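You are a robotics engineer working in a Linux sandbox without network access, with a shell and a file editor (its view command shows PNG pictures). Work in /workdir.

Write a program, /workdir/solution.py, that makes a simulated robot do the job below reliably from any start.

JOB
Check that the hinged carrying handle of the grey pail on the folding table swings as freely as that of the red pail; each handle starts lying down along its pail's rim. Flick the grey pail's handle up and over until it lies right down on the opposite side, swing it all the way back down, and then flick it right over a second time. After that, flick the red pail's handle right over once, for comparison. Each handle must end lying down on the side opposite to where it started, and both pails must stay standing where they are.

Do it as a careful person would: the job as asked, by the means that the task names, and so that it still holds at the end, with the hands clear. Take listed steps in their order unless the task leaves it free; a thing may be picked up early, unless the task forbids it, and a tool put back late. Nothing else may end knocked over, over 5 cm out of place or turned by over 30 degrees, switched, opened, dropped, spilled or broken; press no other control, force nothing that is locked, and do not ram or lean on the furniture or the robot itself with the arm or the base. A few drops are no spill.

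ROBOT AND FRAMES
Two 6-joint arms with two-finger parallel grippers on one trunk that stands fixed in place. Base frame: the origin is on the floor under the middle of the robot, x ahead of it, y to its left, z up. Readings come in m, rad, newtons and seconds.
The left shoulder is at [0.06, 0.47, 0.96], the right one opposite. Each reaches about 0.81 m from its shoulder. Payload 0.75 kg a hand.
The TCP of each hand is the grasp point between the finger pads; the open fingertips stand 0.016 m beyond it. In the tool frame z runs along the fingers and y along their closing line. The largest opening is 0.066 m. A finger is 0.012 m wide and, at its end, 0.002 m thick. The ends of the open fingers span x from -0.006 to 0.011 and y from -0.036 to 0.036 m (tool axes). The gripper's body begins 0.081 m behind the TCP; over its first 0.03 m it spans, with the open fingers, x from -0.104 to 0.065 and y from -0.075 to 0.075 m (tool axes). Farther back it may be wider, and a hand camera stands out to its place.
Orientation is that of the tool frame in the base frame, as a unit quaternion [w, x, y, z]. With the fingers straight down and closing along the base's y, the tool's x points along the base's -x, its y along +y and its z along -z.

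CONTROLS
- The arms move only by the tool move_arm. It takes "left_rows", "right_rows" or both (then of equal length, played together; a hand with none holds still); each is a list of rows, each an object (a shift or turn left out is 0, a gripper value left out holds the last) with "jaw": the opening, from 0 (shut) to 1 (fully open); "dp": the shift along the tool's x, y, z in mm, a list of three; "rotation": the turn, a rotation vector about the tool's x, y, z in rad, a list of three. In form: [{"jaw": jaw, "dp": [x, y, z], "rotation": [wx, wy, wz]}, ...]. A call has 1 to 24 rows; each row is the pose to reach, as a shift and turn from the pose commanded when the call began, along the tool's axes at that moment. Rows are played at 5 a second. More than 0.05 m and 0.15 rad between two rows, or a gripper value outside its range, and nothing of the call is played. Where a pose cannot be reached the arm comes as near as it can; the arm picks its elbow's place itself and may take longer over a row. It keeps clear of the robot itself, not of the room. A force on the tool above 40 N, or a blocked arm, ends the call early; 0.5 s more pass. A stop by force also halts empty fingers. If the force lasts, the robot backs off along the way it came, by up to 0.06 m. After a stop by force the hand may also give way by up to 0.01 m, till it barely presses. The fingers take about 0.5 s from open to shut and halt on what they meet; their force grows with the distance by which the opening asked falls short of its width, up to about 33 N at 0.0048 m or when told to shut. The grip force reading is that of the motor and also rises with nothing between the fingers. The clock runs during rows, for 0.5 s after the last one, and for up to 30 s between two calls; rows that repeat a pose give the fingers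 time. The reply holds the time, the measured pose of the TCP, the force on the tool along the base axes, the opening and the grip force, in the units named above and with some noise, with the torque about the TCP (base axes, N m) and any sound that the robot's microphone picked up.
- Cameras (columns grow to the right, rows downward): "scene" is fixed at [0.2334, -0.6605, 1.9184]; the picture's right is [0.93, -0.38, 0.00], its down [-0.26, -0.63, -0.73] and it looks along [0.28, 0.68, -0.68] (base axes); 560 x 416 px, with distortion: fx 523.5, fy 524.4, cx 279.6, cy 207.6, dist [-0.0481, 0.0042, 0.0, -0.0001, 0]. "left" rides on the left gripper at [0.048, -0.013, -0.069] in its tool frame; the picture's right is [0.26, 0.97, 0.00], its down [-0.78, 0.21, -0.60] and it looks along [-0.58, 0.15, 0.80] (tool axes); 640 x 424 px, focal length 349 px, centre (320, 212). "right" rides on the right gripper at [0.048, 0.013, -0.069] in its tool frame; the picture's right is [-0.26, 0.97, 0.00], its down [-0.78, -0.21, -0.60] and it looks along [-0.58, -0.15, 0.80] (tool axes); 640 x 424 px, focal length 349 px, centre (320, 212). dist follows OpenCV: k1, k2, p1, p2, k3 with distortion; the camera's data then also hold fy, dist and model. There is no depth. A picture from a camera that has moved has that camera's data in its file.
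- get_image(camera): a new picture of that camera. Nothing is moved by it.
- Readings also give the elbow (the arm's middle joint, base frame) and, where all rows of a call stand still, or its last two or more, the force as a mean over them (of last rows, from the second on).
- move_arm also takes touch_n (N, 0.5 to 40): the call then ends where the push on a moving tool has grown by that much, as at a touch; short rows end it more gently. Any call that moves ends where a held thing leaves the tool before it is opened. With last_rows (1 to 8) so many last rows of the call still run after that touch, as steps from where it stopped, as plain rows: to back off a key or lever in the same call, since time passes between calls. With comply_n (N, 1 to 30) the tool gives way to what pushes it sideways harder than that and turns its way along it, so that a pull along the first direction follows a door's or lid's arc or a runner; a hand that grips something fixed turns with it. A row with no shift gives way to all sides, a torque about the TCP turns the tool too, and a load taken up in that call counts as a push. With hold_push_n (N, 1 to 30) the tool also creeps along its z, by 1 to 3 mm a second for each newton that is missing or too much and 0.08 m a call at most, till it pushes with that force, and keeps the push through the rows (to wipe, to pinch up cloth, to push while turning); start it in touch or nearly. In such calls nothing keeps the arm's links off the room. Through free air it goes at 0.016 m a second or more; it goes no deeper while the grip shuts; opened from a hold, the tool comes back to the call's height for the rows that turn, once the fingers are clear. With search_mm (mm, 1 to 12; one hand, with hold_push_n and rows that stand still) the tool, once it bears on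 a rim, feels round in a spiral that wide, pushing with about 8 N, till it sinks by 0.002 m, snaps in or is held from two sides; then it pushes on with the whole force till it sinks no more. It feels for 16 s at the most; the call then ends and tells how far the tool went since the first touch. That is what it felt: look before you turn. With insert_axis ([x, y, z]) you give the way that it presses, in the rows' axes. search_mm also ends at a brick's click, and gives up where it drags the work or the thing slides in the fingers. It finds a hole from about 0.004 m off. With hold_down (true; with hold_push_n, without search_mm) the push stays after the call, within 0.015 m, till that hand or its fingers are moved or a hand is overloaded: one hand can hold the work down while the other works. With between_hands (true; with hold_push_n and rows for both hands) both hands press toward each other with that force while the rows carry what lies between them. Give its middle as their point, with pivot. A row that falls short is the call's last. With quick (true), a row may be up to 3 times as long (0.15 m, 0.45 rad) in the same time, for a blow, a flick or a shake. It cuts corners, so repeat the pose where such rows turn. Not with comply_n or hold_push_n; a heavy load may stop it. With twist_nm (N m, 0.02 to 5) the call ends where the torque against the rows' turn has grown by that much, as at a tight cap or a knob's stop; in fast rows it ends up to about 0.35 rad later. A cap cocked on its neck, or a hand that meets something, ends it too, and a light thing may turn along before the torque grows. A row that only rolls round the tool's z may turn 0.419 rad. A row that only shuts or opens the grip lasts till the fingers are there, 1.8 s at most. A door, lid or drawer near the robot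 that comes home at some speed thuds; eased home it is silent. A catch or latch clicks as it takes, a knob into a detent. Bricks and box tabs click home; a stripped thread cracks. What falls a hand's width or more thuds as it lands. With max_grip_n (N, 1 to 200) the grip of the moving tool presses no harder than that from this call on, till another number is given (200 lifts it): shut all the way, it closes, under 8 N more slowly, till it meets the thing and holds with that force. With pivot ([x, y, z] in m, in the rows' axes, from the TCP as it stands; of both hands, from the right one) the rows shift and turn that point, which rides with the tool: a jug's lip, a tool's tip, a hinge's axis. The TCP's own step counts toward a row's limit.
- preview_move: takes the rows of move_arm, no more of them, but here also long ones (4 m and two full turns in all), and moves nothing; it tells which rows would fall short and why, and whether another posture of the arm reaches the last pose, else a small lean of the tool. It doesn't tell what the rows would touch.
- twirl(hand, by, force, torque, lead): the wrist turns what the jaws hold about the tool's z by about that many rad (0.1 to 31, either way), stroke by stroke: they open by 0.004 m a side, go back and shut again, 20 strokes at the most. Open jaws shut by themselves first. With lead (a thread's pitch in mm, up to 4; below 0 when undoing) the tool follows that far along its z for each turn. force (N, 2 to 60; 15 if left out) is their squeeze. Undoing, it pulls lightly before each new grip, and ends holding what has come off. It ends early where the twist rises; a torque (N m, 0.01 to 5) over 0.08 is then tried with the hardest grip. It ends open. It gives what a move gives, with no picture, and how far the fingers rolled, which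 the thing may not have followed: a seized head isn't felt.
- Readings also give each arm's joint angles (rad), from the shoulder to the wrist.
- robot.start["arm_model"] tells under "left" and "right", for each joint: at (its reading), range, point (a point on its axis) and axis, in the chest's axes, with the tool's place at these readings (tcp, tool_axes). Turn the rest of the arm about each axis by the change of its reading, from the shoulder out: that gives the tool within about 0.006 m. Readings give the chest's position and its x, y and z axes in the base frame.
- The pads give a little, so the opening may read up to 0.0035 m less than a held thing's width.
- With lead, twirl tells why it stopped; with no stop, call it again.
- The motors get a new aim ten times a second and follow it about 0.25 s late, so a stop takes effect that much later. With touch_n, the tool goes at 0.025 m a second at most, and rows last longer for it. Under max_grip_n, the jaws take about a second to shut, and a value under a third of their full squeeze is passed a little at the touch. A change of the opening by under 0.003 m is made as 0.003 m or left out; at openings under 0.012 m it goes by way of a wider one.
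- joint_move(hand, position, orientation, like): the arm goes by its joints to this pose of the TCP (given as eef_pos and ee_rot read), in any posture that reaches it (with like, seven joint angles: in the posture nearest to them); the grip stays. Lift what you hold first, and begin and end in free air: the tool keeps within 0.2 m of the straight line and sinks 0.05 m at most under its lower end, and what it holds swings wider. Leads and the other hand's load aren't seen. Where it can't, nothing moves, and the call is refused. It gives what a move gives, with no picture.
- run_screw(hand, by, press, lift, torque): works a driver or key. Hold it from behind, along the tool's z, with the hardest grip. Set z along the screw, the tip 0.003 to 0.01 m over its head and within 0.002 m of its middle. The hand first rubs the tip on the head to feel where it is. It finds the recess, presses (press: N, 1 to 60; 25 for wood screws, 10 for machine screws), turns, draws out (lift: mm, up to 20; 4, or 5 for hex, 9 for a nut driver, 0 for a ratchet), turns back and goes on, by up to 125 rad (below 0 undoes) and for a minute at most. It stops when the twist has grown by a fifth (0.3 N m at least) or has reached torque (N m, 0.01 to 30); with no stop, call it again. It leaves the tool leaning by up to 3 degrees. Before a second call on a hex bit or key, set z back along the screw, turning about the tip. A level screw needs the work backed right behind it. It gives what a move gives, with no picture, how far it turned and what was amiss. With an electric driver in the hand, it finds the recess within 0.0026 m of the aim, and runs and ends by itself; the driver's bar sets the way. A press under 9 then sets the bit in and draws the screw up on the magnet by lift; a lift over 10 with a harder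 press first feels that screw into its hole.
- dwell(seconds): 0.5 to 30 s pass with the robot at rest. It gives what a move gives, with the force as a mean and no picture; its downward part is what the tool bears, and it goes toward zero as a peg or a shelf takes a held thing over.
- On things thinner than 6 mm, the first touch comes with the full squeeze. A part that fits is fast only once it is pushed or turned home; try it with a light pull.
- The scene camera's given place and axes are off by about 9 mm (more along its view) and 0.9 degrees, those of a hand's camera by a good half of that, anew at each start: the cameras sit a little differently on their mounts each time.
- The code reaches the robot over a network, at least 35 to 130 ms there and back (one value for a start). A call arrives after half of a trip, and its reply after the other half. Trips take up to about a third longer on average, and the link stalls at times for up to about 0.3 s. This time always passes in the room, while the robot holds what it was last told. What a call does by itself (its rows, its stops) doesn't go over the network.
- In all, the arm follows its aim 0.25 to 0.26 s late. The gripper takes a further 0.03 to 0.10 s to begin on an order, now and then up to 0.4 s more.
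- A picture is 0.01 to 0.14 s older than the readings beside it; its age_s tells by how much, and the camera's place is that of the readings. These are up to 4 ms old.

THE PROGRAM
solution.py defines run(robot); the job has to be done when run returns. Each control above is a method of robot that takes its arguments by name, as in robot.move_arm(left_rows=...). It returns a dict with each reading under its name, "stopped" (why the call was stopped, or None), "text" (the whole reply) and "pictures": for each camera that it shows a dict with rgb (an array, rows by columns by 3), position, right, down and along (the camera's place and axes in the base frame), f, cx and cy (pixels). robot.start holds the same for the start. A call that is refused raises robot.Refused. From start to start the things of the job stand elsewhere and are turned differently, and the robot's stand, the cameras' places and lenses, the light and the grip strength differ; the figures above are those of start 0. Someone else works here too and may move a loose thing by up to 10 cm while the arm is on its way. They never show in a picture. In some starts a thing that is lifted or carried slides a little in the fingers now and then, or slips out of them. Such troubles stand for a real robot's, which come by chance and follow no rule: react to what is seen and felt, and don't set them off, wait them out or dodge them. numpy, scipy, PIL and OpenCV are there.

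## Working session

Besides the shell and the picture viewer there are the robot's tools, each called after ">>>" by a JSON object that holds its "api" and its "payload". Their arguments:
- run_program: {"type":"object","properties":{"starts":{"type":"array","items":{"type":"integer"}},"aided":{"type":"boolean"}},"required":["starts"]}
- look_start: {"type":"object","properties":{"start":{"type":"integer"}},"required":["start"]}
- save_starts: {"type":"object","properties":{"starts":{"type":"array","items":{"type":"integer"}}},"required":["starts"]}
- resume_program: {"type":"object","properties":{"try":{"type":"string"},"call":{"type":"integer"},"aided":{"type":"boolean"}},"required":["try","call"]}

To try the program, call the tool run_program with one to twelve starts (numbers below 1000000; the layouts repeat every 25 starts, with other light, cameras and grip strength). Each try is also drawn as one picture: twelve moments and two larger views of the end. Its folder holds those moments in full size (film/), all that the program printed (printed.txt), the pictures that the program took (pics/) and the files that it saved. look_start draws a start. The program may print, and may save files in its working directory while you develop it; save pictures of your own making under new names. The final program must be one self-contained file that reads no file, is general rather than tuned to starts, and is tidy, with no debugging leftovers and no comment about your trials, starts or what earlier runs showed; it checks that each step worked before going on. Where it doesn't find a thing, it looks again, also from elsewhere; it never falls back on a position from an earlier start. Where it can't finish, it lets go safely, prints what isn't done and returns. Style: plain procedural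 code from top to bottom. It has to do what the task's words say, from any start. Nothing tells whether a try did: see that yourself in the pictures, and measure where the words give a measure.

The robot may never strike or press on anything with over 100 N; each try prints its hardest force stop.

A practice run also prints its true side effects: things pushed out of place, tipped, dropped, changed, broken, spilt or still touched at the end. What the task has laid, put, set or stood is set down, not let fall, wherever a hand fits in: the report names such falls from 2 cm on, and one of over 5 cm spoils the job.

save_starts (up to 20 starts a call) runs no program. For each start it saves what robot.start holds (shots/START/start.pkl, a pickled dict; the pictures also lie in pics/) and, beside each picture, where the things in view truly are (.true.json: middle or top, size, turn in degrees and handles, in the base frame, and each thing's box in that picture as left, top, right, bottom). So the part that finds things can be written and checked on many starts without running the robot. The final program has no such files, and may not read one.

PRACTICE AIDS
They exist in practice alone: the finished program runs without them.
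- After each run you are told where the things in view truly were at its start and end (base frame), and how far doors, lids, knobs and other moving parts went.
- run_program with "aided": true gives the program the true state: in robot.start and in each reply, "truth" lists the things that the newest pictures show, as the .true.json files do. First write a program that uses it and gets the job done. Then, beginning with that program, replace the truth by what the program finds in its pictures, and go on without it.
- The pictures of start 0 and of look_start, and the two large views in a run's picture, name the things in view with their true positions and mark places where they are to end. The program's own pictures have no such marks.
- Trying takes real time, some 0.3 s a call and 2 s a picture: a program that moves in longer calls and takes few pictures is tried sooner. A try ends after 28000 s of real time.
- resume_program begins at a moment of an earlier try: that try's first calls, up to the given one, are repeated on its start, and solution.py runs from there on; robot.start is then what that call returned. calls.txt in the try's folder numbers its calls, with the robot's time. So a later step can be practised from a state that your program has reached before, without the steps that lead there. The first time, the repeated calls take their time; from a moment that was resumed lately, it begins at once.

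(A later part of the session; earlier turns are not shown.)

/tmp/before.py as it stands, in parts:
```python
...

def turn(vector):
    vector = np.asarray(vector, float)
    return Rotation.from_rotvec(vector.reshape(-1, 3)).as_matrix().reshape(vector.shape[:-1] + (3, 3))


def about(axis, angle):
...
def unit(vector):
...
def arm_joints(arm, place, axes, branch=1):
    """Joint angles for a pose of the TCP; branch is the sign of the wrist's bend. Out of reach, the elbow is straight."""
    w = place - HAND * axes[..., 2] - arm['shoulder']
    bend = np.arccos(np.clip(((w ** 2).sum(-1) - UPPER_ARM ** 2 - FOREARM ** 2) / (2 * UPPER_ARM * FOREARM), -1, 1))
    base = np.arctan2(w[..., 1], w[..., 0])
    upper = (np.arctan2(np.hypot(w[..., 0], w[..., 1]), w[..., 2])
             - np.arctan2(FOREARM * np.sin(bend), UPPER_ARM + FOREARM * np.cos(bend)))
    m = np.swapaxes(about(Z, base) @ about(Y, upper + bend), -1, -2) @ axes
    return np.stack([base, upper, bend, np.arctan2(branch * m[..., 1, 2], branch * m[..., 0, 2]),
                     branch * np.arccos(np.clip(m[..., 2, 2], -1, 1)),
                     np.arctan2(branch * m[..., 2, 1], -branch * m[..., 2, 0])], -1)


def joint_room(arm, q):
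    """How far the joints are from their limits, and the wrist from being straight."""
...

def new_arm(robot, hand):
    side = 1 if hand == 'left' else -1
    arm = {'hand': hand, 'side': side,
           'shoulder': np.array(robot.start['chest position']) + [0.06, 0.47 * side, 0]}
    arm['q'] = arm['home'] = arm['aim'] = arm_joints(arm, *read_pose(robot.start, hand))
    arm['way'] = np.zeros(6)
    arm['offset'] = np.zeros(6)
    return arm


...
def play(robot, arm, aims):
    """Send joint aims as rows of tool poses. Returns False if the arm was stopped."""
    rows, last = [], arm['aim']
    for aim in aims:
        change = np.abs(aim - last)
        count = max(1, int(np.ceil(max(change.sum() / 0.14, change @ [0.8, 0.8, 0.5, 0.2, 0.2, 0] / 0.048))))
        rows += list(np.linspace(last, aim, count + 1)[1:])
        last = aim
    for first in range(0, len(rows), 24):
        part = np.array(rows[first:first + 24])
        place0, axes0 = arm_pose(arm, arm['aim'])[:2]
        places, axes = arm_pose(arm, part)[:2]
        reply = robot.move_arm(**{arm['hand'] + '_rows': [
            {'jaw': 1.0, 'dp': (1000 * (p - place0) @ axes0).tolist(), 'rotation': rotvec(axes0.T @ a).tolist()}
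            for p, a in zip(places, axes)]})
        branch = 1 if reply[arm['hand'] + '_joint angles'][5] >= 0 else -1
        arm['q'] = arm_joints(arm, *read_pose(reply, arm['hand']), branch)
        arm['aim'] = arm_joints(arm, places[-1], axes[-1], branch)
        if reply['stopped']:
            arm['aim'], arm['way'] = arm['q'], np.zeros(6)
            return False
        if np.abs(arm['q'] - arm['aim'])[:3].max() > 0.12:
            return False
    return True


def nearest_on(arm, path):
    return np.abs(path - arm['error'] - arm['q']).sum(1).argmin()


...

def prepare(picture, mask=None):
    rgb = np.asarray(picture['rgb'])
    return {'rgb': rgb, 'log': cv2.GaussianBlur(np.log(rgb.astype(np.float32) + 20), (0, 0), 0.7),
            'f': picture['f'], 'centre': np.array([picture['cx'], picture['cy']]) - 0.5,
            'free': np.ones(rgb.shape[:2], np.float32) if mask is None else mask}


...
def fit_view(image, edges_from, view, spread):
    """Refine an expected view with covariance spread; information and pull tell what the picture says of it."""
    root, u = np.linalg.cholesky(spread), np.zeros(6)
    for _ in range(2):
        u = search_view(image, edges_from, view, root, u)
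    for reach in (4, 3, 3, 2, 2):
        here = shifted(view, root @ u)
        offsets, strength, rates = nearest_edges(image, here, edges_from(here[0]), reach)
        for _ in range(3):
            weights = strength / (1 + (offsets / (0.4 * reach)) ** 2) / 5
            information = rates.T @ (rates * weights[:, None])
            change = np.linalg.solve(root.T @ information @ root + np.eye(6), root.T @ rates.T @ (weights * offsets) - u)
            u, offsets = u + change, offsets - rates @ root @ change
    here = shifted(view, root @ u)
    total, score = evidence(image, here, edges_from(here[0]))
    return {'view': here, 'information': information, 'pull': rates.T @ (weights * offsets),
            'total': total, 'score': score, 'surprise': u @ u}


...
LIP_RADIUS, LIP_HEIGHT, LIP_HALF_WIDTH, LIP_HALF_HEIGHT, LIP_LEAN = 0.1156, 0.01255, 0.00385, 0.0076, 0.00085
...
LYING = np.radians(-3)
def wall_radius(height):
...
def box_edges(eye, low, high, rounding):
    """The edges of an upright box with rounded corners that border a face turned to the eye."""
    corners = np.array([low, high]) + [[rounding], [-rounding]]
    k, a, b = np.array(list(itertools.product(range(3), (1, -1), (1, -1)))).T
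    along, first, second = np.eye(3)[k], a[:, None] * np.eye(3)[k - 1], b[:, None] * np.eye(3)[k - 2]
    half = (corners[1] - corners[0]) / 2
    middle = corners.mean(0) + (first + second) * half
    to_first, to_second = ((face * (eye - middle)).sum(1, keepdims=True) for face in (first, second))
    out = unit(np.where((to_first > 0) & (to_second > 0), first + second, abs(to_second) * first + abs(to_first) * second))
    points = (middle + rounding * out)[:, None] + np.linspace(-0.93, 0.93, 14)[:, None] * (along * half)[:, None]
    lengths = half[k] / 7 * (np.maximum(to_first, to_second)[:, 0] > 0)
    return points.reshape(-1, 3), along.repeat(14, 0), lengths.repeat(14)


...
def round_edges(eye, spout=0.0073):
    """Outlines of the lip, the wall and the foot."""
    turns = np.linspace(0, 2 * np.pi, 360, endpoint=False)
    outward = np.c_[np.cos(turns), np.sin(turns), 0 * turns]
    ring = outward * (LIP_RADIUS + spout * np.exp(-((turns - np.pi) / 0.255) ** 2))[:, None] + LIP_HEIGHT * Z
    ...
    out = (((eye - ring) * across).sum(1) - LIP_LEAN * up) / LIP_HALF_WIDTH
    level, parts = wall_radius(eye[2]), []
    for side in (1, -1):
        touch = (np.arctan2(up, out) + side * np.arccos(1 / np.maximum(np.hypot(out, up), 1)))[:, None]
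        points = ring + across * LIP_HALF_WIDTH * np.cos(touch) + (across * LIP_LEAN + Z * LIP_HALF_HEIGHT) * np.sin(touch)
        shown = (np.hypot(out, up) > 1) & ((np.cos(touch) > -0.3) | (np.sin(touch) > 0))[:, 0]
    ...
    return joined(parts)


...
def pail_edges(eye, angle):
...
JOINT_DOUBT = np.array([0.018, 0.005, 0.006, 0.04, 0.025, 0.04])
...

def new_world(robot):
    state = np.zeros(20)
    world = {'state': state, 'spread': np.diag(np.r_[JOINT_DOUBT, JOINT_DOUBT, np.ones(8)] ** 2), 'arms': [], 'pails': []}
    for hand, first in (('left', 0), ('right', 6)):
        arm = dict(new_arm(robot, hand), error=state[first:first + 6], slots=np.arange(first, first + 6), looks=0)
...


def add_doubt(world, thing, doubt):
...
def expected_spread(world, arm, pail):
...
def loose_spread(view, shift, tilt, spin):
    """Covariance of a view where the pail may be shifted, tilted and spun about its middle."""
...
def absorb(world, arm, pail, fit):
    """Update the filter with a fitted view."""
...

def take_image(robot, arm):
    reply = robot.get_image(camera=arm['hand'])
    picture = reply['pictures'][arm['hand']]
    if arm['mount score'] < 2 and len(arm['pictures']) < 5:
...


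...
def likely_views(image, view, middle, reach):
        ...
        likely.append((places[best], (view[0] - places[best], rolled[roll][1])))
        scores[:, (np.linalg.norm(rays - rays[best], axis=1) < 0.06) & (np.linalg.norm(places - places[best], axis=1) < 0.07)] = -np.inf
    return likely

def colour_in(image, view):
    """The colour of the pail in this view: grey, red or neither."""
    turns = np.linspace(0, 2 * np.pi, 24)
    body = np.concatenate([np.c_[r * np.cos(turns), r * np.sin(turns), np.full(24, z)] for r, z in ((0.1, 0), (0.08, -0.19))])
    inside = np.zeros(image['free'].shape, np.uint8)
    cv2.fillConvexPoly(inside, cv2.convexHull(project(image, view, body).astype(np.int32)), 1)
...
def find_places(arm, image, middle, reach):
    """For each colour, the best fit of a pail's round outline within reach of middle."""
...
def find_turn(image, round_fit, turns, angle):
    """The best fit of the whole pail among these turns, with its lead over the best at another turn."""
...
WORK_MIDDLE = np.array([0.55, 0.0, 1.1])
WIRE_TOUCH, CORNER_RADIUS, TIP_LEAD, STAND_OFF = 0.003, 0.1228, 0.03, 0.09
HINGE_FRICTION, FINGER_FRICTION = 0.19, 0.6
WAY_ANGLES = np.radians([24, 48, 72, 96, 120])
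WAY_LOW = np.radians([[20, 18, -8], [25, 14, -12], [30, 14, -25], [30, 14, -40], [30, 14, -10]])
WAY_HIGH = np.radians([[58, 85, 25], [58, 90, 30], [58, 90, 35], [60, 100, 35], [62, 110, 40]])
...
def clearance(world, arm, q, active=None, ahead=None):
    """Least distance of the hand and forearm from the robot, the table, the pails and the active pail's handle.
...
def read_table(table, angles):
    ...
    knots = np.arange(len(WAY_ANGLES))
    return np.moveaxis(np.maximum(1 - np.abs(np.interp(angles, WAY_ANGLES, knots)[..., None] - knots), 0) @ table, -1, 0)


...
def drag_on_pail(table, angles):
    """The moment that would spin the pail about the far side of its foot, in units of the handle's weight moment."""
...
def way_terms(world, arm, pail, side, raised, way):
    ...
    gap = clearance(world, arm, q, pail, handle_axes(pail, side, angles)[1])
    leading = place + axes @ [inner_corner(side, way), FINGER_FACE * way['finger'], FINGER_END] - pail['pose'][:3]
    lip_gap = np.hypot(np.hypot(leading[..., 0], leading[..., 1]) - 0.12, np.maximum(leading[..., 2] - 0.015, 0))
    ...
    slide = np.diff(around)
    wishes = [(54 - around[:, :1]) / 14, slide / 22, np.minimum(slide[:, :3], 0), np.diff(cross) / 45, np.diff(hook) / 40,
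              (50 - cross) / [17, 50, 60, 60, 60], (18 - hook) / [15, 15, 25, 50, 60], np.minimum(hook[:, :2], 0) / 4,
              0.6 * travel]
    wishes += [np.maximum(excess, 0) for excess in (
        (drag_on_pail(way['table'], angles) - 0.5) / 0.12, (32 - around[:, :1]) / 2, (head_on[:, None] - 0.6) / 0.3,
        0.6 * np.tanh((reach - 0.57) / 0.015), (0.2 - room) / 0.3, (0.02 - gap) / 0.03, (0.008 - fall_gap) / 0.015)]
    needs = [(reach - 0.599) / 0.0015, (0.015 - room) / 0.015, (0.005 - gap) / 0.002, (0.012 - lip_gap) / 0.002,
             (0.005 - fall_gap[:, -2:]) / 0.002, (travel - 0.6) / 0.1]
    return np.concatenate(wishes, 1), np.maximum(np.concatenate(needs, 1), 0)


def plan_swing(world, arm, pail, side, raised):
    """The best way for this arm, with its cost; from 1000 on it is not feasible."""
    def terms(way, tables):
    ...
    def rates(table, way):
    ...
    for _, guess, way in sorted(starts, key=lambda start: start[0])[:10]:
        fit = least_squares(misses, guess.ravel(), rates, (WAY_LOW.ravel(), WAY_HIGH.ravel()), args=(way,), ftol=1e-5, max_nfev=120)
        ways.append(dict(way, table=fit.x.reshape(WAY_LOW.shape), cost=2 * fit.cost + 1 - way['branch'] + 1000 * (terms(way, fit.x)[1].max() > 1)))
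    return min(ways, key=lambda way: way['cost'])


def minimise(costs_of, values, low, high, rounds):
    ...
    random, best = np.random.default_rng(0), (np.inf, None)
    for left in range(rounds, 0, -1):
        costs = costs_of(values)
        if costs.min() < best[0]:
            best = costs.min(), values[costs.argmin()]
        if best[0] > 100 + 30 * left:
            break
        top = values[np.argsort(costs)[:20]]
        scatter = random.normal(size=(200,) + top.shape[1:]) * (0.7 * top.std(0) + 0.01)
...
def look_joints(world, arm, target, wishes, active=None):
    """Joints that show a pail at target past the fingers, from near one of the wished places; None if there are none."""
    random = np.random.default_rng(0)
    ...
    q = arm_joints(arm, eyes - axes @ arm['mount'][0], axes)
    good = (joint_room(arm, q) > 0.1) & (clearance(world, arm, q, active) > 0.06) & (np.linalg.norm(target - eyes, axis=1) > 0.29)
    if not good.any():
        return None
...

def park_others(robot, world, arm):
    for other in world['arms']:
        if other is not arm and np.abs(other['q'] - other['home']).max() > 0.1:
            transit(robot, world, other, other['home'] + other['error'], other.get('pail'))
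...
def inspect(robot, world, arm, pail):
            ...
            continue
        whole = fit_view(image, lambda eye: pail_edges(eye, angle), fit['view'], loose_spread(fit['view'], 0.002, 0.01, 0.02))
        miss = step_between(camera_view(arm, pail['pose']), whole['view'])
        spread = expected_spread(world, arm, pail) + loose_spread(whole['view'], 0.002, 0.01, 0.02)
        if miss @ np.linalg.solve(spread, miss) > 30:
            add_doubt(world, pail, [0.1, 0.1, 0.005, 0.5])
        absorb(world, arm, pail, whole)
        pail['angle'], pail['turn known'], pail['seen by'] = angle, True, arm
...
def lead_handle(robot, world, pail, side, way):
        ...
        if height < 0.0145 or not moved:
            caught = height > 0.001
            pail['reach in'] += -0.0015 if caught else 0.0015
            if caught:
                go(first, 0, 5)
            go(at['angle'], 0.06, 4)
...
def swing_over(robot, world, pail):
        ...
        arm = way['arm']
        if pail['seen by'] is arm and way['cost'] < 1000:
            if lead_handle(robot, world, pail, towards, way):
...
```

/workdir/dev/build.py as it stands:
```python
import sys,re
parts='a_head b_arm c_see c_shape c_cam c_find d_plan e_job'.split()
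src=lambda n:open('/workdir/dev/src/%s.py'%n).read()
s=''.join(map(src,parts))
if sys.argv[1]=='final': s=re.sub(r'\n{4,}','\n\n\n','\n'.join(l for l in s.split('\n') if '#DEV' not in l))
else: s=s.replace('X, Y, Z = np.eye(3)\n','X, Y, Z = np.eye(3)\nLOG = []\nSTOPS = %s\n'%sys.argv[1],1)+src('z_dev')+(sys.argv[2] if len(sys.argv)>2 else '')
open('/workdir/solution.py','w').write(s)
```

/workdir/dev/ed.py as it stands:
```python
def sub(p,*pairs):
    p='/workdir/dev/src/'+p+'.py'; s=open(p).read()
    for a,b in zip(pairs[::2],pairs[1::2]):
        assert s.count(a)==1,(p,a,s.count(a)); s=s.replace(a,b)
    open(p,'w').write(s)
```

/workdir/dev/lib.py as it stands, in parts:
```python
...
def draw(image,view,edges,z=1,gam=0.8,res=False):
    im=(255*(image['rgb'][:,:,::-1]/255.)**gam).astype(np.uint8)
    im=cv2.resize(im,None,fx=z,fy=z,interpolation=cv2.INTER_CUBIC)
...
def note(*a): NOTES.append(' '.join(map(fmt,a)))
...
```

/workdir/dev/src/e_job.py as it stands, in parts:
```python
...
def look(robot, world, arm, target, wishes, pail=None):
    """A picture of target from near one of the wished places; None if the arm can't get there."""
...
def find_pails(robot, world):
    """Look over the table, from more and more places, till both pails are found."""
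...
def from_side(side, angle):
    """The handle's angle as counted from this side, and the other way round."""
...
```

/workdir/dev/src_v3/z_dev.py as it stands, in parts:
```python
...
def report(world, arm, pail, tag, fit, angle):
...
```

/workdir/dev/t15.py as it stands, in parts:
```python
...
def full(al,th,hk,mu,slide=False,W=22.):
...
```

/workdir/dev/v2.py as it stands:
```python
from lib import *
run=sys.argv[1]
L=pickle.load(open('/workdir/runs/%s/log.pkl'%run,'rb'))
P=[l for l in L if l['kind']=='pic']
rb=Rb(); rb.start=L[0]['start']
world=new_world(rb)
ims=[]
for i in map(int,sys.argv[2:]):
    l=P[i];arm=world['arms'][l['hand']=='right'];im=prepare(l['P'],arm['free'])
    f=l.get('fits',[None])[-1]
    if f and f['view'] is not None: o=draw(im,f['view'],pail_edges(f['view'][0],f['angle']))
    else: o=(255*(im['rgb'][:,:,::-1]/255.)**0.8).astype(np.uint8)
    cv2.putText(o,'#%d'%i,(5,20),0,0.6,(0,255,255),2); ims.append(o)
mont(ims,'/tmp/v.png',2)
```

```bash
cd /workdir/dev; cp -r src src_v4; python - <<'E'
from ed import sub
sub('a_head',
'def turn(vector):\n','def turn(vector):\n    """Rotation matrices for rotation vectors."""\n')
sub('b_arm',
'''    """Joint angles for a pose of the TCP; branch is the sign of the wrist's bend. Out of reach, the elbow is straight."""''',
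'''    """Joint angles for a pose of the TCP, or the nearest one in reach; branch is the sign of the wrist's bend."""''',
'''def new_arm(robot, hand):
''','''def new_arm(robot, hand):
    """An arm: its read joints q, their last aim, the way they last went and the offset at which they settle."""
''',
'def nearest_on(arm, path):\n','def nearest_on(arm, path):\n    """The index of the place on a path of joints that the arm is nearest to."""\n',
'''Returns False if the arm was stopped."""''','''Returns False if the arm was stopped or held back."""''')
sub('c_see',
'def prepare(picture, mask=None):\n    rgb = np.asarray(picture[\'rgb\'])\n    return {\'rgb\': rgb, \'log\'',
'def prepare(picture, mask=None):\n    """A picture made ready for fitting; the mask marks what the fingers leave free."""\n    rgb = np.asarray(picture[\'rgb\'])\n    return {\'log\'',
"""            change = np.linalg.solve(root.T @ information @ root + np.eye(6), root.T @ rates.T @ (weights * offsets) - u)
""","""            pull = root.T @ rates.T @ (weights * offsets) - u
            change = np.linalg.solve(root.T @ information @ root + np.eye(6), pull)
""")
sub('c_shape',
"""    out = unit(np.where((to_first > 0) & (to_second > 0), first + second, abs(to_second) * first + abs(to_first) * second))
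""","""    both_show = (to_first > 0) & (to_second > 0)
    out = unit(np.where(both_show, first + second, abs(to_second) * first + abs(to_first) * second))
""",
"""    level, parts = wall_radius(eye[2]), []
""","""    wide, tall = across * LIP_HALF_WIDTH, across * LIP_LEAN + Z * LIP_HALF_HEIGHT
    level, parts = wall_radius(eye[2]), []
""",
"ring + across * LIP_HALF_WIDTH * np.cos(touch) + (across * LIP_LEAN + Z * LIP_HALF_HEIGHT) * np.sin(touch)","ring + wide * np.cos(touch) + tall * np.sin(touch)")
sub('c_find',
"""    world = {'state': state, 'spread': np.diag(np.r_[JOINT_DOUBT, JOINT_DOUBT, np.ones(8)] ** 2), 'arms': [], 'pails': []}
""","""    spread = np.diag(np.r_[JOINT_DOUBT, JOINT_DOUBT, np.ones(8)] ** 2)
    world = {'state': state, 'spread': spread, 'arms': [], 'pails': []}
""",
"def new_world(robot):\n",'def new_world(robot):\n    """Both arms and both pails; an arm\'s error and a pail\'s pose are views of the filter\'s state."""\n',
"def take_image(robot, arm):\n",'def take_image(robot, arm):\n    """A new picture from this hand. It also serves to calibrate the camera, while that is in doubt."""\n',
"""        scores[:, (np.linalg.norm(rays - rays[best], axis=1) < 0.06) & (np.linalg.norm(places - places[best], axis=1) < 0.07)] = -np.inf
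""","""        in_line = np.linalg.norm(rays - rays[best], axis=1) < 0.06
        scores[:, in_line & (np.linalg.norm(places - places[best], axis=1) < 0.07)] = -np.inf
""",
"""    turns = np.linspace(0, 2 * np.pi, 24)
    body = np.concatenate([np.c_[r * np.cos(turns), r * np.sin(turns), np.full(24, z)] for r, z in ((0.1, 0), (0.08, -0.19))])
""","""    ring = about(Z, np.linspace(0, 2 * np.pi, 24)) @ X
    body = np.r_[0.1 * ring, 0.08 * ring - 0.19 * Z]
""")
sub('d_plan',
"""    return np.moveaxis(np.maximum(1 - np.abs(np.interp(angles, WAY_ANGLES, knots)[..., None] - knots), 0) @ table, -1, 0)
""","""    shares = np.maximum(1 - np.abs(np.interp(angles, WAY_ANGLES, knots)[..., None] - knots), 0)
    return np.moveaxis(shares @ table, -1, 0)
""",
"""    wishes = [(54 - around[:, :1]) / 14, slide / 22, np.minimum(slide[:, :3], 0), np.diff(cross) / 45, np.diff(hook) / 40,
              (50 - cross) / [17, 50, 60, 60, 60], (18 - hook) / [15, 15, 25, 50, 60], np.minimum(hook[:, :2], 0) / 4,
              0.6 * travel]
    wishes += [np.maximum(excess, 0) for excess in (
        (drag_on_pail(way['table'], angles) - 0.5) / 0.12, (32 - around[:, :1]) / 2, (head_on[:, None] - 0.6) / 0.3,
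        0.6 * np.tanh((reach - 0.57) / 0.015), (0.2 - room) / 0.3, (0.02 - gap) / 0.03, (0.008 - fall_gap) / 0.015)]
    needs = [(reach - 0.599) / 0.0015, (0.015 - room) / 0.015, (0.005 - gap) / 0.002, (0.012 - lip_gap) / 0.002,
             (0.005 - fall_gap[:, -2:]) / 0.002, (travel - 0.6) / 0.1]
    return np.concatenate(wishes, 1), np.maximum(np.concatenate(needs, 1), 0)
""",
"""    good_hold = [(54 - around[:, :1]) / 14, (50 - cross) / [17, 50, 60, 60, 60], (18 - hook) / [15, 15, 25, 50, 60],
                 np.minimum(hook[:, :2], 0) / 4]
    smooth = [slide / 22, np.minimum(slide[:, :3], 0), np.diff(cross) / 45, np.diff(hook) / 40, 0.6 * travel]
    excesses = [(drag_on_pail(way['table'], angles) - 0.5) / 0.12,
                (32 - around[:, :1]) / 2,  # lifted close to the hinge, the handle tilts the pail
                (head_on[:, None] - 0.6) / 0.3,  # seen head on, the gap to the pail doesn't show
                0.6 * np.tanh((reach - 0.57) / 0.015), (0.2 - room) / 0.3,
                (0.02 - gap) / 0.03, (0.008 - fall_gap) / 0.015]
    needs = [(reach - 0.599) / 0.0015, (0.015 - room) / 0.015, (travel - 0.6) / 0.1,
             (0.005 - gap) / 0.002, (0.012 - lip_gap) / 0.002, (0.005 - fall_gap[:, -2:]) / 0.002]
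    return np.hstack(good_hold + smooth + [np.hstack(excesses).clip(0)]), np.hstack(needs).clip(0)
""",
"""    leading = place + axes""","""    # The free finger goes ahead of the wire: it has to clear the lip, and to let the handle fall past it.
    leading = place + axes""",
'''The best way for this arm, with its cost; from 1000 on it is not feasible."""''','''The best way for this arm, with its cost."""''',
"""        fit = least_squares(misses, guess.ravel(), rates, (WAY_LOW.ravel(), WAY_HIGH.ravel()), args=(way,), ftol=1e-5, max_nfev=120)
        ways.append(dict(way, table=fit.x.reshape(WAY_LOW.shape), cost=2 * fit.cost + 1 - way['branch'] + 1000 * (terms(way, fit.x)[1].max() > 1)))
""","""        fit = least_squares(misses, guess.ravel(), rates, (WAY_LOW.ravel(), WAY_HIGH.ravel()), args=(way,),
                            ftol=1e-5, max_nfev=120)
        cost = 2 * fit.cost + 2 * (way['branch'] < 0) + INFEASIBLE * (terms(way, fit.x)[1].max() > 1)
        ways.append(dict(way, table=fit.x.reshape(WAY_LOW.shape), cost=cost))
""",
"HINGE_FRICTION, FINGER_FRICTION = 0.19, 0.6\n","HINGE_FRICTION, FINGER_FRICTION = 0.19, 0.6\nINFEASIBLE = 1000\n",
"    for left in range(rounds, 0, -1):\n","    for _ in range(rounds):\n",
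"        if best[0] > 100 + 30 * left:\n            break\n","",
'''    """Joints that show a pail at target past the fingers, from near one of the wished places; None if there are none."""''',
'''    """Joints that show a pail at target past the fingers, from near one of the wished places, or None."""''',
"""    good = (joint_room(arm, q) > 0.1) & (clearance(world, arm, q, active) > 0.06) & (np.linalg.norm(target - eyes, axis=1) > 0.29)
""","""    far_enough = np.linalg.norm(target - eyes, axis=1) > 0.29
    good = far_enough & (joint_room(arm, q) > 0.1) & (clearance(world, arm, q, active) > 0.06)
""")
sub('e_job',
"""        whole = fit_view(image, lambda eye: pail_edges(eye, angle), fit['view'], loose_spread(fit['view'], 0.002, 0.01, 0.02))
""","""        slack = loose_spread(fit['view'], 0.002, 0.01, 0.02)
        whole = fit_view(image, lambda eye: pail_edges(eye, angle), fit['view'], slack)
""",
"""        spread = expected_spread(world, arm, pail) + loose_spread(whole['view'], 0.002, 0.01, 0.02)
        note('inspect chi', miss @ np.linalg.solve(spread, miss))  #DEV
        if miss @ np.linalg.solve(spread, miss) > 30:
""","""        has_moved = miss @ np.linalg.solve(expected_spread(world, arm, pail) + slack, miss) > 30
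        if has_moved: note('! inspect moved', miss)  #DEV
        if has_moved:
""",
"way['cost'] < 1000","way['cost'] < INFEASIBLE",
"def park_others(robot, world, arm):\n",'def park_others(robot, world, arm):\n    """Bring every arm but this one back to where it started."""\n',
"""            caught = height > 0.001
            pail['reach in'] += -0.0015 if caught else 0.0015
            if caught:
""","""            stuck_on_lip = height > 0.001
            pail['reach in'] += -0.0015 if stuck_on_lip else 0.0015
            if stuck_on_lip:
""")
s=open('lib.py').read().replace("image['rgb']","image.get('rgb',np.clip(np.exp(image['log'])-20,0,255))");open('lib.py','w').write(s)
s=open('v2.py').read().replace("im['rgb']","l['P']['rgb']");open('v2.py','w').write(s)
E
python build.py final; grep -n "\['rgb'\]" ../solution.py; awk 'length>120{print FNR": "$0}' ../solution.py; sed -n '/^# -* the job/,$p' ../solution.py; python - <<'E'
import pickle,numpy as np
A,B={},{};exec(open('/tmp/before.py').read(),A);exec(open('/workdir/solution.py').read(),B)
W=pickle.load(open('worlds.pkl','rb'))
for n,k,h in ((0,0,0),(3,1,1),(13,1,0)):
    w=W[n];r=[M['plan_swing'](w,w['arms'][h],w['pails'][k],1,M['LYING']) for M in (A,B)]
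    print(n,r[0]['cost'],r[1]['cost'],np.abs(r[0]['table']-r[1]['table']).max())
e=np.array([.2,.25,.1]);print(max(np.abs(a-b).max() for a,b in zip(A['pail_edges'](e,.3),B['pail_edges'](e,.3))))
E
```

```text
161:    rgb = np.asarray(picture['rgb'])
# ---------------------------------------------------------------- the job


def park_others(robot, world, arm):
    """Bring every arm but this one back to where it started."""
    for other in world['arms']:
        if other is not arm and np.abs(other['q'] - other['home']).max() > 0.1:
            transit(robot, world, other, other['home'] + other['error'], other.get('pail'))


def look(robot, world, arm, target, wishes, pail=None):
    """A picture of target from near one of the wished places; None if the arm can't get there."""
    park_others(robot, world, arm)
    q = look_joints(world, arm, target, wishes, pail)
    if q is None or not transit(robot, world, arm, q, arm.get('pail')):
        return None
    arm['pail'] = pail
    return take_image(robot, arm)


def find_pails(robot, world):
    """Look over the table, from more and more places, till both pails are found."""
    for ahead, aside, height in ((0, 0.12, 0.38), (0, -0.12, 0.45), (0.1, 0.3, 0.45), (-0.1, 0, 0.3)):
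        for arm in world['arms']:
            target = WORK_MIDDLE + [ahead, aside * arm['side'], -0.05]
            image = look(robot, world, arm, target, [target + [-0.32, 0.2 * arm['side'], height]])
            fits = find_places(arm, image, WORK_MIDDLE, (0.27, 0.5, 0.072)) if image else {}
            for pail in world['pails']:
                fit = fits.get(pail['colour'])
                if fit and not pail['found']:
                    pail['pose'][:], pail['found'] = fit['pose'], True
                    add_doubt(world, pail, 0.5)
                    absorb(world, arm, pail, fit)
                    pail['pose'][3] = find_turn(image, fit, np.radians(np.arange(-180, 180, 2)), LYING)['pose'][3]
            if all(pail['found'] for pail in world['pails']):
                return True
    return False


def inspect(robot, world, arm, pail):
    """Look at the whole pail from an end of its hinge, to learn its pose and its handle's angle."""
    pail['seen by'] = None
    for swerve, height in ((0, 0.14), (0, 0.2), (30, 0.1), (-30, 0.16), (55, 0.16), (-55, 0.22), (0, 0.3), (90, 0.25)):
        middle, hinge = pail['pose'][:3].copy(), about(Z, pail['pose'][3] + np.radians(swerve)) @ Y
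        image = look(robot, world, arm, middle, [middle + end * 0.3 * hinge + height * Z for end in (1, -1)], pail)
        fit = find_places(arm, image, middle, (0.135, 0.135, 0.036)).get(pail['colour']) if image else None
        if not fit:
            continue
        if pail['turn known']:
            fit = find_turn(image, fit, pail['pose'][3] + np.radians(np.arange(-45, 45, 1.5)), None)
        else:
            fit = find_turn(image, fit, pail['pose'][3] + np.radians(np.arange(-180, 180, 1.5)), LYING)
            pail['pose'][3] = fit['pose'][3]
        angle = handle_angle(image, fit['view'])
        if angle is None or fit['score'] < GOOD_FIT or (fit['lead'] < 4 and not pail['turn known']):
            continue
        slack = loose_spread(fit['view'], 0.002, 0.01, 0.02)
        whole = fit_view(image, lambda eye: pail_edges(eye, angle), fit['view'], slack)
        miss = step_between(camera_view(arm, pail['pose']), whole['view'])
        has_moved = miss @ np.linalg.solve(expected_spread(world, arm, pail) + slack, miss) > 30
        if has_moved:
            add_doubt(world, pail, [0.1, 0.1, 0.005, 0.5])
        absorb(world, arm, pail, whole)
        pail['angle'], pail['turn known'], pail['seen by'] = angle, True, arm
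        if arm['looks'] > 1:
            return True
    return pail['seen by'] is arm


def track(robot, world, arm, pail):
    """Refine the pail's pose from close by. Returns False if it isn't where it should be.

    Each such alarm leads to a new look at the whole pail, so the next one needs better grounds.
    """
    image, view, spread = take_image(robot, arm), camera_view(arm, pail['pose']), expected_spread(world, arm, pail)
    fit, elsewhere = (fit_view(image, lambda eye: pail_edges(eye, pail['angle']), view, spread + doubt)
                      for doubt in (0, loose_spread(view, 0.015, 0, 0.05)))
    trust, shift = 1 + pail['alarms'], np.linalg.norm(elsewhere['view'][0] - fit['view'][0])
    moved = elsewhere['total'] > fit['total'] + 8 * trust and shift > 0.006
    there = fit['score'] > GOOD_FIT / trust ** 0.4 and fit['surprise'] < 40 * trust and not moved
    if there:
        absorb(world, arm, pail, fit)
    else:
        pail['alarms'] += 1
    return there


def from_side(side, angle):
    """The handle's angle as counted from this side, and the other way round."""
    return angle if side > 0 else np.pi - angle


def wire_height(robot, world, arm, pail, side, way, planned):
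    """How high the wire has come beside the lip, seen with the finger under it."""
    image, view = take_image(robot, arm), camera_view(arm, pail['pose'])
    spread = expected_spread(world, arm, pail) + loose_spread(view, 0.003, 0.02, 0.01)
    angles = np.linspace(LYING, planned + wire_angle(way, 0.004), 30)
    fits = [fit_view(image, lambda eye: pail_edges(eye, from_side(side, angle)), view, spread) for angle in angles]
    best = np.argmax([fit['total'] for fit in fits])
    return WIRE_RADIUS * np.sin(way['table'][0, 0]) * np.sin(angles[best])


def lead_handle(robot, world, pail, side, way):
    """Slip a finger under the wire and lead it over the top. Returns whether the handle came up."""
    arm, raised = way['arm'], from_side(side, pail['angle'])
    (first, last), beside_lip = swing_range(way, raised), wire_angle(way, 0.024)
    at = {'angle': first, 'back': STAND_OFF}

    def joints(angles, backs):
        return arm_joints(arm, *swing_pose(pail, side, way, angles, backs, pail['reach in']), way['branch'])

    def go(angle, back, rows):
        angles, backs = np.linspace([at['angle'], at['back']], [angle, back], rows + 1)[1:].T
        arrived = follow(robot, arm, joints(angles, backs))
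        here = -1 if arrived else nearest_on(arm, joints(angles, backs))
        at.update(angle=angles[here], back=backs[here])
        return arrived

    if not transit(robot, world, arm, joints([first], [STAND_OFF])[0], pail):
        return False
    if not (all(track(robot, world, arm, pail) and go(first, back, 4) for back in (0.04, 0.012, 0))
            and go(raised - wire_angle(way, 0.002), 0, 2) and track(robot, world, arm, pail)):
        go(first, STAND_OFF, 4)
        return False
    if raised < beside_lip:
        moved = go(0.6 * beside_lip, 0, 4) and go(beside_lip, 0, 3)
        height = wire_height(robot, world, arm, pail, side, way, beside_lip)
        if height < 0.0145 or not moved:
            stuck_on_lip = height > 0.001
            pail['reach in'] += -0.0015 if stuck_on_lip else 0.0015
            if stuck_on_lip:
                go(first, 0, 5)
            go(at['angle'], 0.06, 4)
            return False
    for stop in np.r_[WAY_ANGLES[1:-1], last]:
        if stop > at['angle'] and not go(stop, 0, int(np.ceil((stop - at['angle']) / 0.11))):
            break
    go(at['angle'], 0.06, 3)
    return True


def swing_over(robot, world, pail):
    """Bring the handle from the side where it lies right down onto the other. Returns whether it lies there."""
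    side, pail['reach in'], pail['alarms'] = None, 0.0, 0
    for _ in range(12):
        towards = side or (1 if pail['angle'] < np.pi / 2 else -1)
        ways = [plan_swing(world, arm, pail, towards, from_side(towards, pail['angle'])) for arm in world['arms']]
        way = min(ways, key=lambda way: way['cost'] - 1.5 * (way['arm'] is pail['seen by']))
        arm = way['arm']
        if pail['seen by'] is arm and way['cost'] < INFEASIBLE:
            if lead_handle(robot, world, pail, towards, way):
                side = towards
                pail['reach in'] += 0.001  # in case the wire was lost on the way
            add_doubt(world, pail, [0.008, 0.008, 0, 0.06])
        if not (inspect(robot, world, arm, pail) or inspect(robot, world, other_arm(world, arm), pail)):
            return False
        if side and from_side(side, pail['angle']) > np.radians(176):
            return True
    return False


def run(robot):
    world = new_world(robot)
    grey, red = world['pails']
    steps = [(grey, "flick the grey pail's handle over"), (grey, "swing the grey pail's handle back"),
             (grey, "flick the grey pail's handle over a second time"), (red, "flick the red pail's handle over")]
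    try:
        if find_pails(robot, world):
            while steps and swing_over(robot, world, steps[0][0]):
                print('Done:', steps.pop(0)[1])
        else:
            print('The two pails were not found.')
        park_others(robot, world, None)
    except robot.Refused as refusal:
        print('The robot refused a call:', refusal)
    for _, text in steps:
        print('Not done:', text)
0 0.4561119675218044 0.4561119675216978 1.2987388942065081e-12
3 33.73616938278617 33.73616938248086 1.5376133699618322e-10
13 24.493149239817743 24.49314923231155 4.5972284312689737e-10
0.0
```

```bash
cd /workdir/dev; python - <<'E'
from ed import sub
s=open('src/e_job.py').read()
a=s.index('def find_pails');b=s.index('def inspect')
s=s[:a]+'''def find_pails(robot, world):
    """Look over the table, each time from another place, till both pails are found."""
    for (ahead, aside, height), arm in itertools.islice(world['overviews'], 8):
        target = WORK_MIDDLE + [ahead, aside * arm['side'], -0.05]
        image = look(robot, world, arm, target, [target + [-0.32, 0.2 * arm['side'], height]])
        fits = find_places(arm, image, WORK_MIDDLE, (0.27, 0.5, 0.072)) if image else {}
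        for pail in world['pails']:
            fit, spin = fits.get(pail['colour']), pail['pose'][3]
            if fit and not pail['found']:
                if not pail['turn known']:
                    spin = find_turn(image, fit, np.radians(np.arange(-180, 180, 2)), LYING)['pose'][3]
                pail['pose'][:], pail['found'] = fit['pose'], True
                add_doubt(world, pail, 0.5)
                absorb(world, arm, pail, fit)
                pail['pose'][3] = spin
                report(world, arm, pail, 'found', fit, LYING)  #DEV
        if all(pail['found'] for pail in world['pails']):
            return True
    return False


'''+s[b:]
open('src/e_job.py','w').write(s)
sub('e_job',
"# ---------------------------------------------------------------- the job\n\n",
"# ---------------------------------------------------------------- the job\n# An overview looks at a spot so far ahead of and beside the middle of the work, from such a height.\n\nOVERVIEWS = (0, 0.12, 0.38), (0, -0.12, 0.45), (0.1, 0.3, 0.45), (-0.1, 0, 0.3)\n\n",
"""            return False
        if side and from_side(side, pail['angle']) > np.radians(176):
""","""            note('! search again')  #DEV
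            park_others(robot, world, None)
            pail['found'] = False
            if not find_pails(robot, world):
                return False
        elif side and from_side(side, pail['angle']) > np.radians(176):
""",
"    grey, red = world['pails']\n","    world['overviews'] = itertools.cycle(itertools.product(OVERVIEWS, world['arms']))\n    grey, red = world['pails']\n")
E
cat > quiet.txt <<'E'

import builtins
def print(*a):
    if a[0] == 'Done:': NOTES.append('DONE')
    else: builtins.print(*a)
E
python build.py 1 "$(cat quiet.txt)
lead0, swing0, SEEN = lead_handle, swing_over, set()
def lead_handle(robot, world, pail, side, way):
    if pail['colour'] == 'grey' and side not in SEEN:
        SEEN.add(side); place, axes = swing_pose(pail, side, way, [0.0]); back = -unit(axes[0][:, 2] * [1, 1, 0])
        pail['pose'][:3] += 0.05 * back + 0.05 * np.cross(Z, back) if side > 0 else 0.02 * np.cross(Z, back)
        note('=== falsified grey')
    return lead0(robot, world, pail, side, way)
def swing_over(robot, world, pail):
    if pail['colour'] == 'red': pail['pose'][:2] += [0.2, -0.25]; note('=== falsified red')
    return swing0(robot, world, pail)
"
```

```text
(no output)
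```

>>> {"api": "run_program", "payload": {"starts": [126,135], "aided": true}}

```text
start 126: the program ran to its end; ended at 401 s after 159 calls; force stops 0; side effects: none; picture: runs/028_start126/film.png
truly, at the start (base frame, m): well pail handle middle [0.626, 0.164, 1.094], turned to 93.0 degrees (shut 93.0, open -93.0); flush pail handle middle [0.664, -0.125, 1.094], turned to 93.0 degrees (shut 93.0, open -93.0); well pail middle [0.512, 0.146, 1.0], turned 99.0 degrees; flush pail middle [0.55, -0.143, 1.0], turned 99.0 degrees
truly, at the end (base frame, m): well pail handle middle [0.398, 0.135, 1.094], turned to -93.0 degrees (shut 93.0, open -93.0); flush pail handle middle [0.446, -0.168, 1.094], turned to -93.0 degrees (shut 93.0, open -93.0); well pail middle [0.513, 0.152, 1.0], turned 98.0 degrees; flush pail middle [0.56, -0.149, 1.0], turned 99.0 degrees
truly, parts that move: well pail handle turns from 93 (shut) to -93 (open) degrees: 93 at the start, -93 to 93 on the way, -93 at the end; flush pail handle turns from 93 (shut) to -93 (open) degrees: 93 at the start, -93 to 93 on the way, -93 at the end; moth block drawer slides from 0 (shut) to 270 (open) mm: 0 at the start, 0 to 0 on the way, 0 at the end; soap bar drawer slides from 0 (shut) to 270 (open) mm: 0 at the start, 0 to 0 on the way, 0 at the end

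start 135: the program ran to its end; ended at 420 s after 152 calls; force stops 1, the hardest at 40 N; side effects: none; picture: runs/028_start135/film.png
truly, at the start (base frame, m): well pail handle middle [0.526, 0.065, 1.094], turned to 93.0 degrees (shut 93.0, open -93.0); flush pail handle middle [0.597, -0.192, 1.094], turned to 93.0 degrees (shut 93.0, open -93.0); flush pail middle [0.484, -0.218, 1.0], turned 103.0 degrees; well pail middle [0.508, 0.179, 1.0], turned 9.0 degrees
truly, at the end (base frame, m): well pail handle middle [0.48, 0.289, 1.094], turned to -93.0 degrees (shut 93.0, open -93.0); flush pail handle middle [0.412, -0.252, 1.094], turned to -93.0 degrees (shut 93.0, open -93.0); flush pail middle [0.525, -0.227, 1.0], turned 102.0 degrees; well pail middle [0.502, 0.175, 1.0], turned 11.0 degrees
truly, parts that move: well pail handle turns from 93 (shut) to -93 (open) degrees: 93 at the start, -93 to 93 on the way, -93 at the end; flush pail handle turns from 93 (shut) to -93 (open) degrees: 93 at the start, -93 to 93 on the way, -93 at the end; moth block drawer slides from 0 (shut) to 270 (open) mm: 0 at the start, 0 to 0 on the way, 0 at the end; soap bar drawer slides from 0 (shut) to 270 (open) mm: 0 at the start, 0 to 0 on the way, 0 at the end
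```

```bash
cd /workdir/dev; python sm.py 028 | cut -c1-220
```

```text
== 028_start126 4 done
    === falsified grey
    ! track 0.093 2.6 0.874 0.012
    ! inspect moved [-0.043  0.055 -0.001 -0.007 -0.002 -0.002]
  #2 grey 1 l 1-11 52/53/56/56/56 48/48/50/53/54 16/18/19/18/20 d52 | s0.09 r195.0 ->a-3 true -3 d0mm +0
  #4 grey 1 l 1-11 52/52/56/56/56 48/48/50/53/54 16/18/18/18/20 d52 | s0.22 r122.1 s0.27/r120.8 h25.6 [48:45 1mm +0] [72:71 1mm +0] [96:95 1mm +0] ->a183 true 183 d1mm +0
    === falsified grey
    ! track 0.040 0.411 56.4 0.023
  #13 grey -1 l 1-11 54/54/56/56/54 49/52/53/53/52 19/18/19/18/19 d52 | s0.04 r193.1 ->a183 true 183 d0mm +0
  #15 grey -1 l 1-11 54/54/56/56/54 49/52/53/53/52 19/18/19/18/19 d52 | s0.19 r122.9 s0.23/r119.4 h22.3 [48:46 3mm -1] [72:71 3mm -1] [96:96 3mm -1] ->a-3 true -3 d3mm -1
  #24 grey 1 l 1-11 52/52/56/56/56 48/48/50/53/54 17/18/19/18/20 d52 | s0.22 r121.6 s0.28/r120.1 h21.2 [48:48 2mm +0] [72:72 2mm +0] [96:96 2mm +0] ->a183 true 183 d2mm +0
    === falsified red
    ! search again
    moved by other? #46 red [10. -4.  0.] 1.0
  #48 red 1 r -111 41/45/53/53/50 27/19/24/36/46 19/19/11/1/7 d61 | s0.26 r122.9 s0.23/r122.0 h22.4 [48:46 2mm -1] [72:71 2mm -1] [96:96 2mm -1] ->a183 true 183 d2mm -1
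  total {'grey': '6mm -1', 'red': '12mm +0'} pics 56
== 028_start135 4 done
    === falsified grey
    ! track 0.088 2.3 -1.610 0.022
    ! inspect moved [ 0.028 -0.064 -0.002  0.001 -0.007  0.   ]
  #2 grey 1 l -111 40/48/55/55/54 31/47/53/56/57 20/19/20/18/18 d53 | s0.09 r174.8 ->a-3 true -3 d0mm +0
  #4 grey 1 l -111 40/48/55/55/54 31/48/54/58/59 20/19/20/18/19 d53 | s0.16 r122.4 s0.22/r123.0 h21.4 [48:48 2mm +0] [72:72 2mm +0] [96:96 2mm +0] ->a183 true 183 d2mm +0
    === falsified grey
    ! track 0.054 5.1 29.7 0.020
  #13 grey -1 l -111 54/54/56/56/54 50/52/53/53/52 20/18/19/18/19 d52 | s0.05 r191.9 ->a183 true 183 d0mm +0
  #15 grey -1 l -111 54/54/56/56/54 50/52/53/53/52 20/18/19/18/19 d52 | s0.15 r123.6 s0.18/r121.5 h22.3 [48:46 2mm +1] [72:71 2mm +1] [96:95 2mm +1] ->a-3 true -3 d2mm +1
  #24 grey 1 l -111 41/49/55/55/54 26/39/42/46/48 17/17/17/9/14 d55 | s0.13 r121.8 s0.23/r121.8 h21.3 [48:49 3mm +1] [72:74 3mm +1] [96:96 3mm +1] ->a183 true 183 d3mm +1
    === falsified red
    STOP stopped in row 4 (right hand): the force on the tool passed its limit at 40 N (t [-0.76  1.03  0.35  1.58  1.53  2.19] [-0.405  0.617 -0.282  0.705  0.055  0.912]
    ! search again
    moved by other? #42 red [41. -7.  0.] 0.0
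  #44 red 1 r -111 42/46/54/54/54 29/23/23/39/50 18/18/12/1/3 d59 | s0.28 r123.1 s0.27/r121.0 h23.5 [48:45 2mm -1] [72:71 2mm -1] [96:95 2mm -1] ->a183 true 183 d2mm -1
  total {'grey': '7mm +2', 'red': '42mm -1'} pics 52
```

```bash
cd /workdir/dev; python build.py final; python -m py_compile ../solution.py && awk 'length>120{print FNR": "$0}' ../solution.py; grep -nE 'LOG|note\(|report\(|DEV|STOPS|HANDS|FIRST|truth|open\(|dbg' ../solution.py; md5sum ../solution.py; cp ../solution.py final_1.py
```

```text
12553506cacf8b08ba0a4112c261eae2  ../solution.py
```

>>> {"api": "run_program", "payload": {"starts": [150,153,157,163]}}

```text
start 150: the program ran to its end; ended at 265 s after 97 calls; force stops 0; side effects: none; picture: runs/029_start150/film.png
truly, at the start (base frame, m): well pail handle middle [0.577, 0.174, 1.094], turned to 93.0 degrees (shut 93.0, open -93.0); flush pail handle middle [0.666, -0.26, 1.094], turned to 93.0 degrees (shut 93.0, open -93.0); flush pail middle [0.55, -0.26, 1.0], turned 90.0 degrees; soap bar drawer middle [0.485, -0.362, 0.776], slid to 0.0 (shut 0.0, open 0.27)
truly, at the end (base frame, m): well pail handle middle [0.451, -0.019, 1.094], turned to -93.0 degrees (shut 93.0, open -93.0); flush pail handle middle [0.433, -0.259, 1.094], turned to -93.0 degrees (shut 93.0, open -93.0); flush pail middle [0.549, -0.262, 1.0], turned 89.0 degrees; soap bar drawer middle [0.485, -0.362, 0.776], slid to 0.0 (shut 0.0, open 0.27)
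truly, parts that move: well pail handle turns from 93 (shut) to -93 (open) degrees: 93 at the start, -93 to 93 on the way, -93 at the end; flush pail handle turns from 93 (shut) to -93 (open) degrees: 93 at the start, -93 to 93 on the way, -93 at the end; soap bar drawer slides from 0 (shut) to 270 (open) mm: 0 at the start, 0 to 0 on the way, 0 at the end
Done: flick the grey pail's handle over
Done: swing the grey pail's handle back
Done: flick the grey pail's handle over a second time
Done: flick the red pail's handle over

start 153: the program ran to its end; ended at 265 s after 97 calls; force stops 0; side effects: none; picture: runs/029_start153/film.png
truly, at the start (base frame, m): well pail handle middle [0.672, 0.149, 1.094], turned to 93.0 degrees (shut 93.0, open -93.0); flush pail handle middle [0.685, -0.14, 1.094], turned to 93.0 degrees (shut 93.0, open -93.0); flush pail middle [0.576, -0.178, 1.0], turned 109.0 degrees
truly, at the end (base frame, m): well pail handle middle [0.442, 0.138, 1.094], turned to -93.0 degrees (shut 93.0, open -93.0); flush pail handle middle [0.468, -0.216, 1.094], turned to -93.0 degrees (shut 93.0, open -93.0); flush pail middle [0.578, -0.179, 1.0], turned 109.0 degrees; well pail middle [0.557, 0.144, 1.0], turned 93.0 degrees
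truly, parts that move: well pail handle turns from 93 (shut) to -93 (open) degrees: 93 at the start, -93 to 93 on the way, -93 at the end; flush pail handle turns from 93 (shut) to -93 (open) degrees: 93 at the start, -93 to 93 on the way, -93 at the end
Done: flick the grey pail's handle over
Done: swing the grey pail's handle back
Done: flick the grey pail's handle over a second time
Done: flick the red pail's handle over

start 157: the program ran to its end; ended at 251 s after 96 calls; force stops 0; side effects: none; picture: runs/029_start157/film.png
truly, at the start (base frame, m): well pail handle middle [0.651, 0.252, 1.094], turned to 93.0 degrees (shut 93.0, open -93.0); flush pail handle middle [0.575, -0.032, 1.094], turned to 93.0 degrees (shut 93.0, open -93.0); well pail middle [0.552, 0.192, 1.0], turned 121.0 degrees; flush pail middle [0.545, -0.144, 1.0], turned 165.0 degrees
truly, at the end (base frame, m): well pail handle middle [0.453, 0.142, 1.094], turned to -93.0 degrees (shut 93.0, open -93.0); flush pail handle middle [0.515, -0.256, 1.094], turned to -93.0 degrees (shut 93.0, open -93.0); well pail middle [0.554, 0.199, 1.0], turned 120.0 degrees; flush pail middle [0.544, -0.144, 1.0], turned 165.0 degrees
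truly, parts that move: well pail handle turns from 93 (shut) to -93 (open) degrees: 93 at the start, -93 to 93 on the way, -93 at the end; flush pail handle turns from 93 (shut) to -93 (open) degrees: 93 at the start, -93 to 93 on the way, -93 at the end; moth block drawer slides from 0 (shut) to 270 (open) mm: 0 at the start, 0 to 0 on the way, 0 at the end; soap bar drawer slides from 0 (shut) to 270 (open) mm: 0 at the start, 0 to 0 on the way, 0 at the end
Done: flick the grey pail's handle over
Done: swing the grey pail's handle back
Done: flick the grey pail's handle over a second time
Done: flick the red pail's handle over

start 163: the program ran to its end; ended at 238 s after 90 calls; force stops 0; side effects: none; picture: runs/029_start163/film.png
truly, at the start (base frame, m): well pail handle middle [0.655, 0.226, 1.094], turned to 93.0 degrees (shut 93.0, open -93.0); flush pail handle middle [0.665, -0.084, 1.094], turned to 93.0 degrees (shut 93.0, open -93.0); well pail middle [0.54, 0.212, 1.0], turned 97.0 degrees
truly, at the end (base frame, m): well pail handle middle [0.425, 0.203, 1.094], turned to -93.0 degrees (shut 93.0, open -93.0); flush pail handle middle [0.467, -0.205, 1.094], turned to -93.0 degrees (shut 93.0, open -93.0); well pail middle [0.54, 0.216, 1.0], turned 96.0 degrees
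truly, parts that move: well pail handle turns from 93 (shut) to -93 (open) degrees: 93 at the start, -93 to 93 on the way, -93 at the end; flush pail handle turns from 93 (shut) to -93 (open) degrees: 93 at the start, -93 to 93 on the way, -93 at the end; moth block drawer slides from 0 (shut) to 270 (open) mm: 0 at the start, 0 to 0 on the way, 0 at the end
Done: flick the grey pail's handle over
Done: swing the grey pail's handle back
Done: flick the grey pail's handle over a second time
Done: flick the red pail's handle over
```

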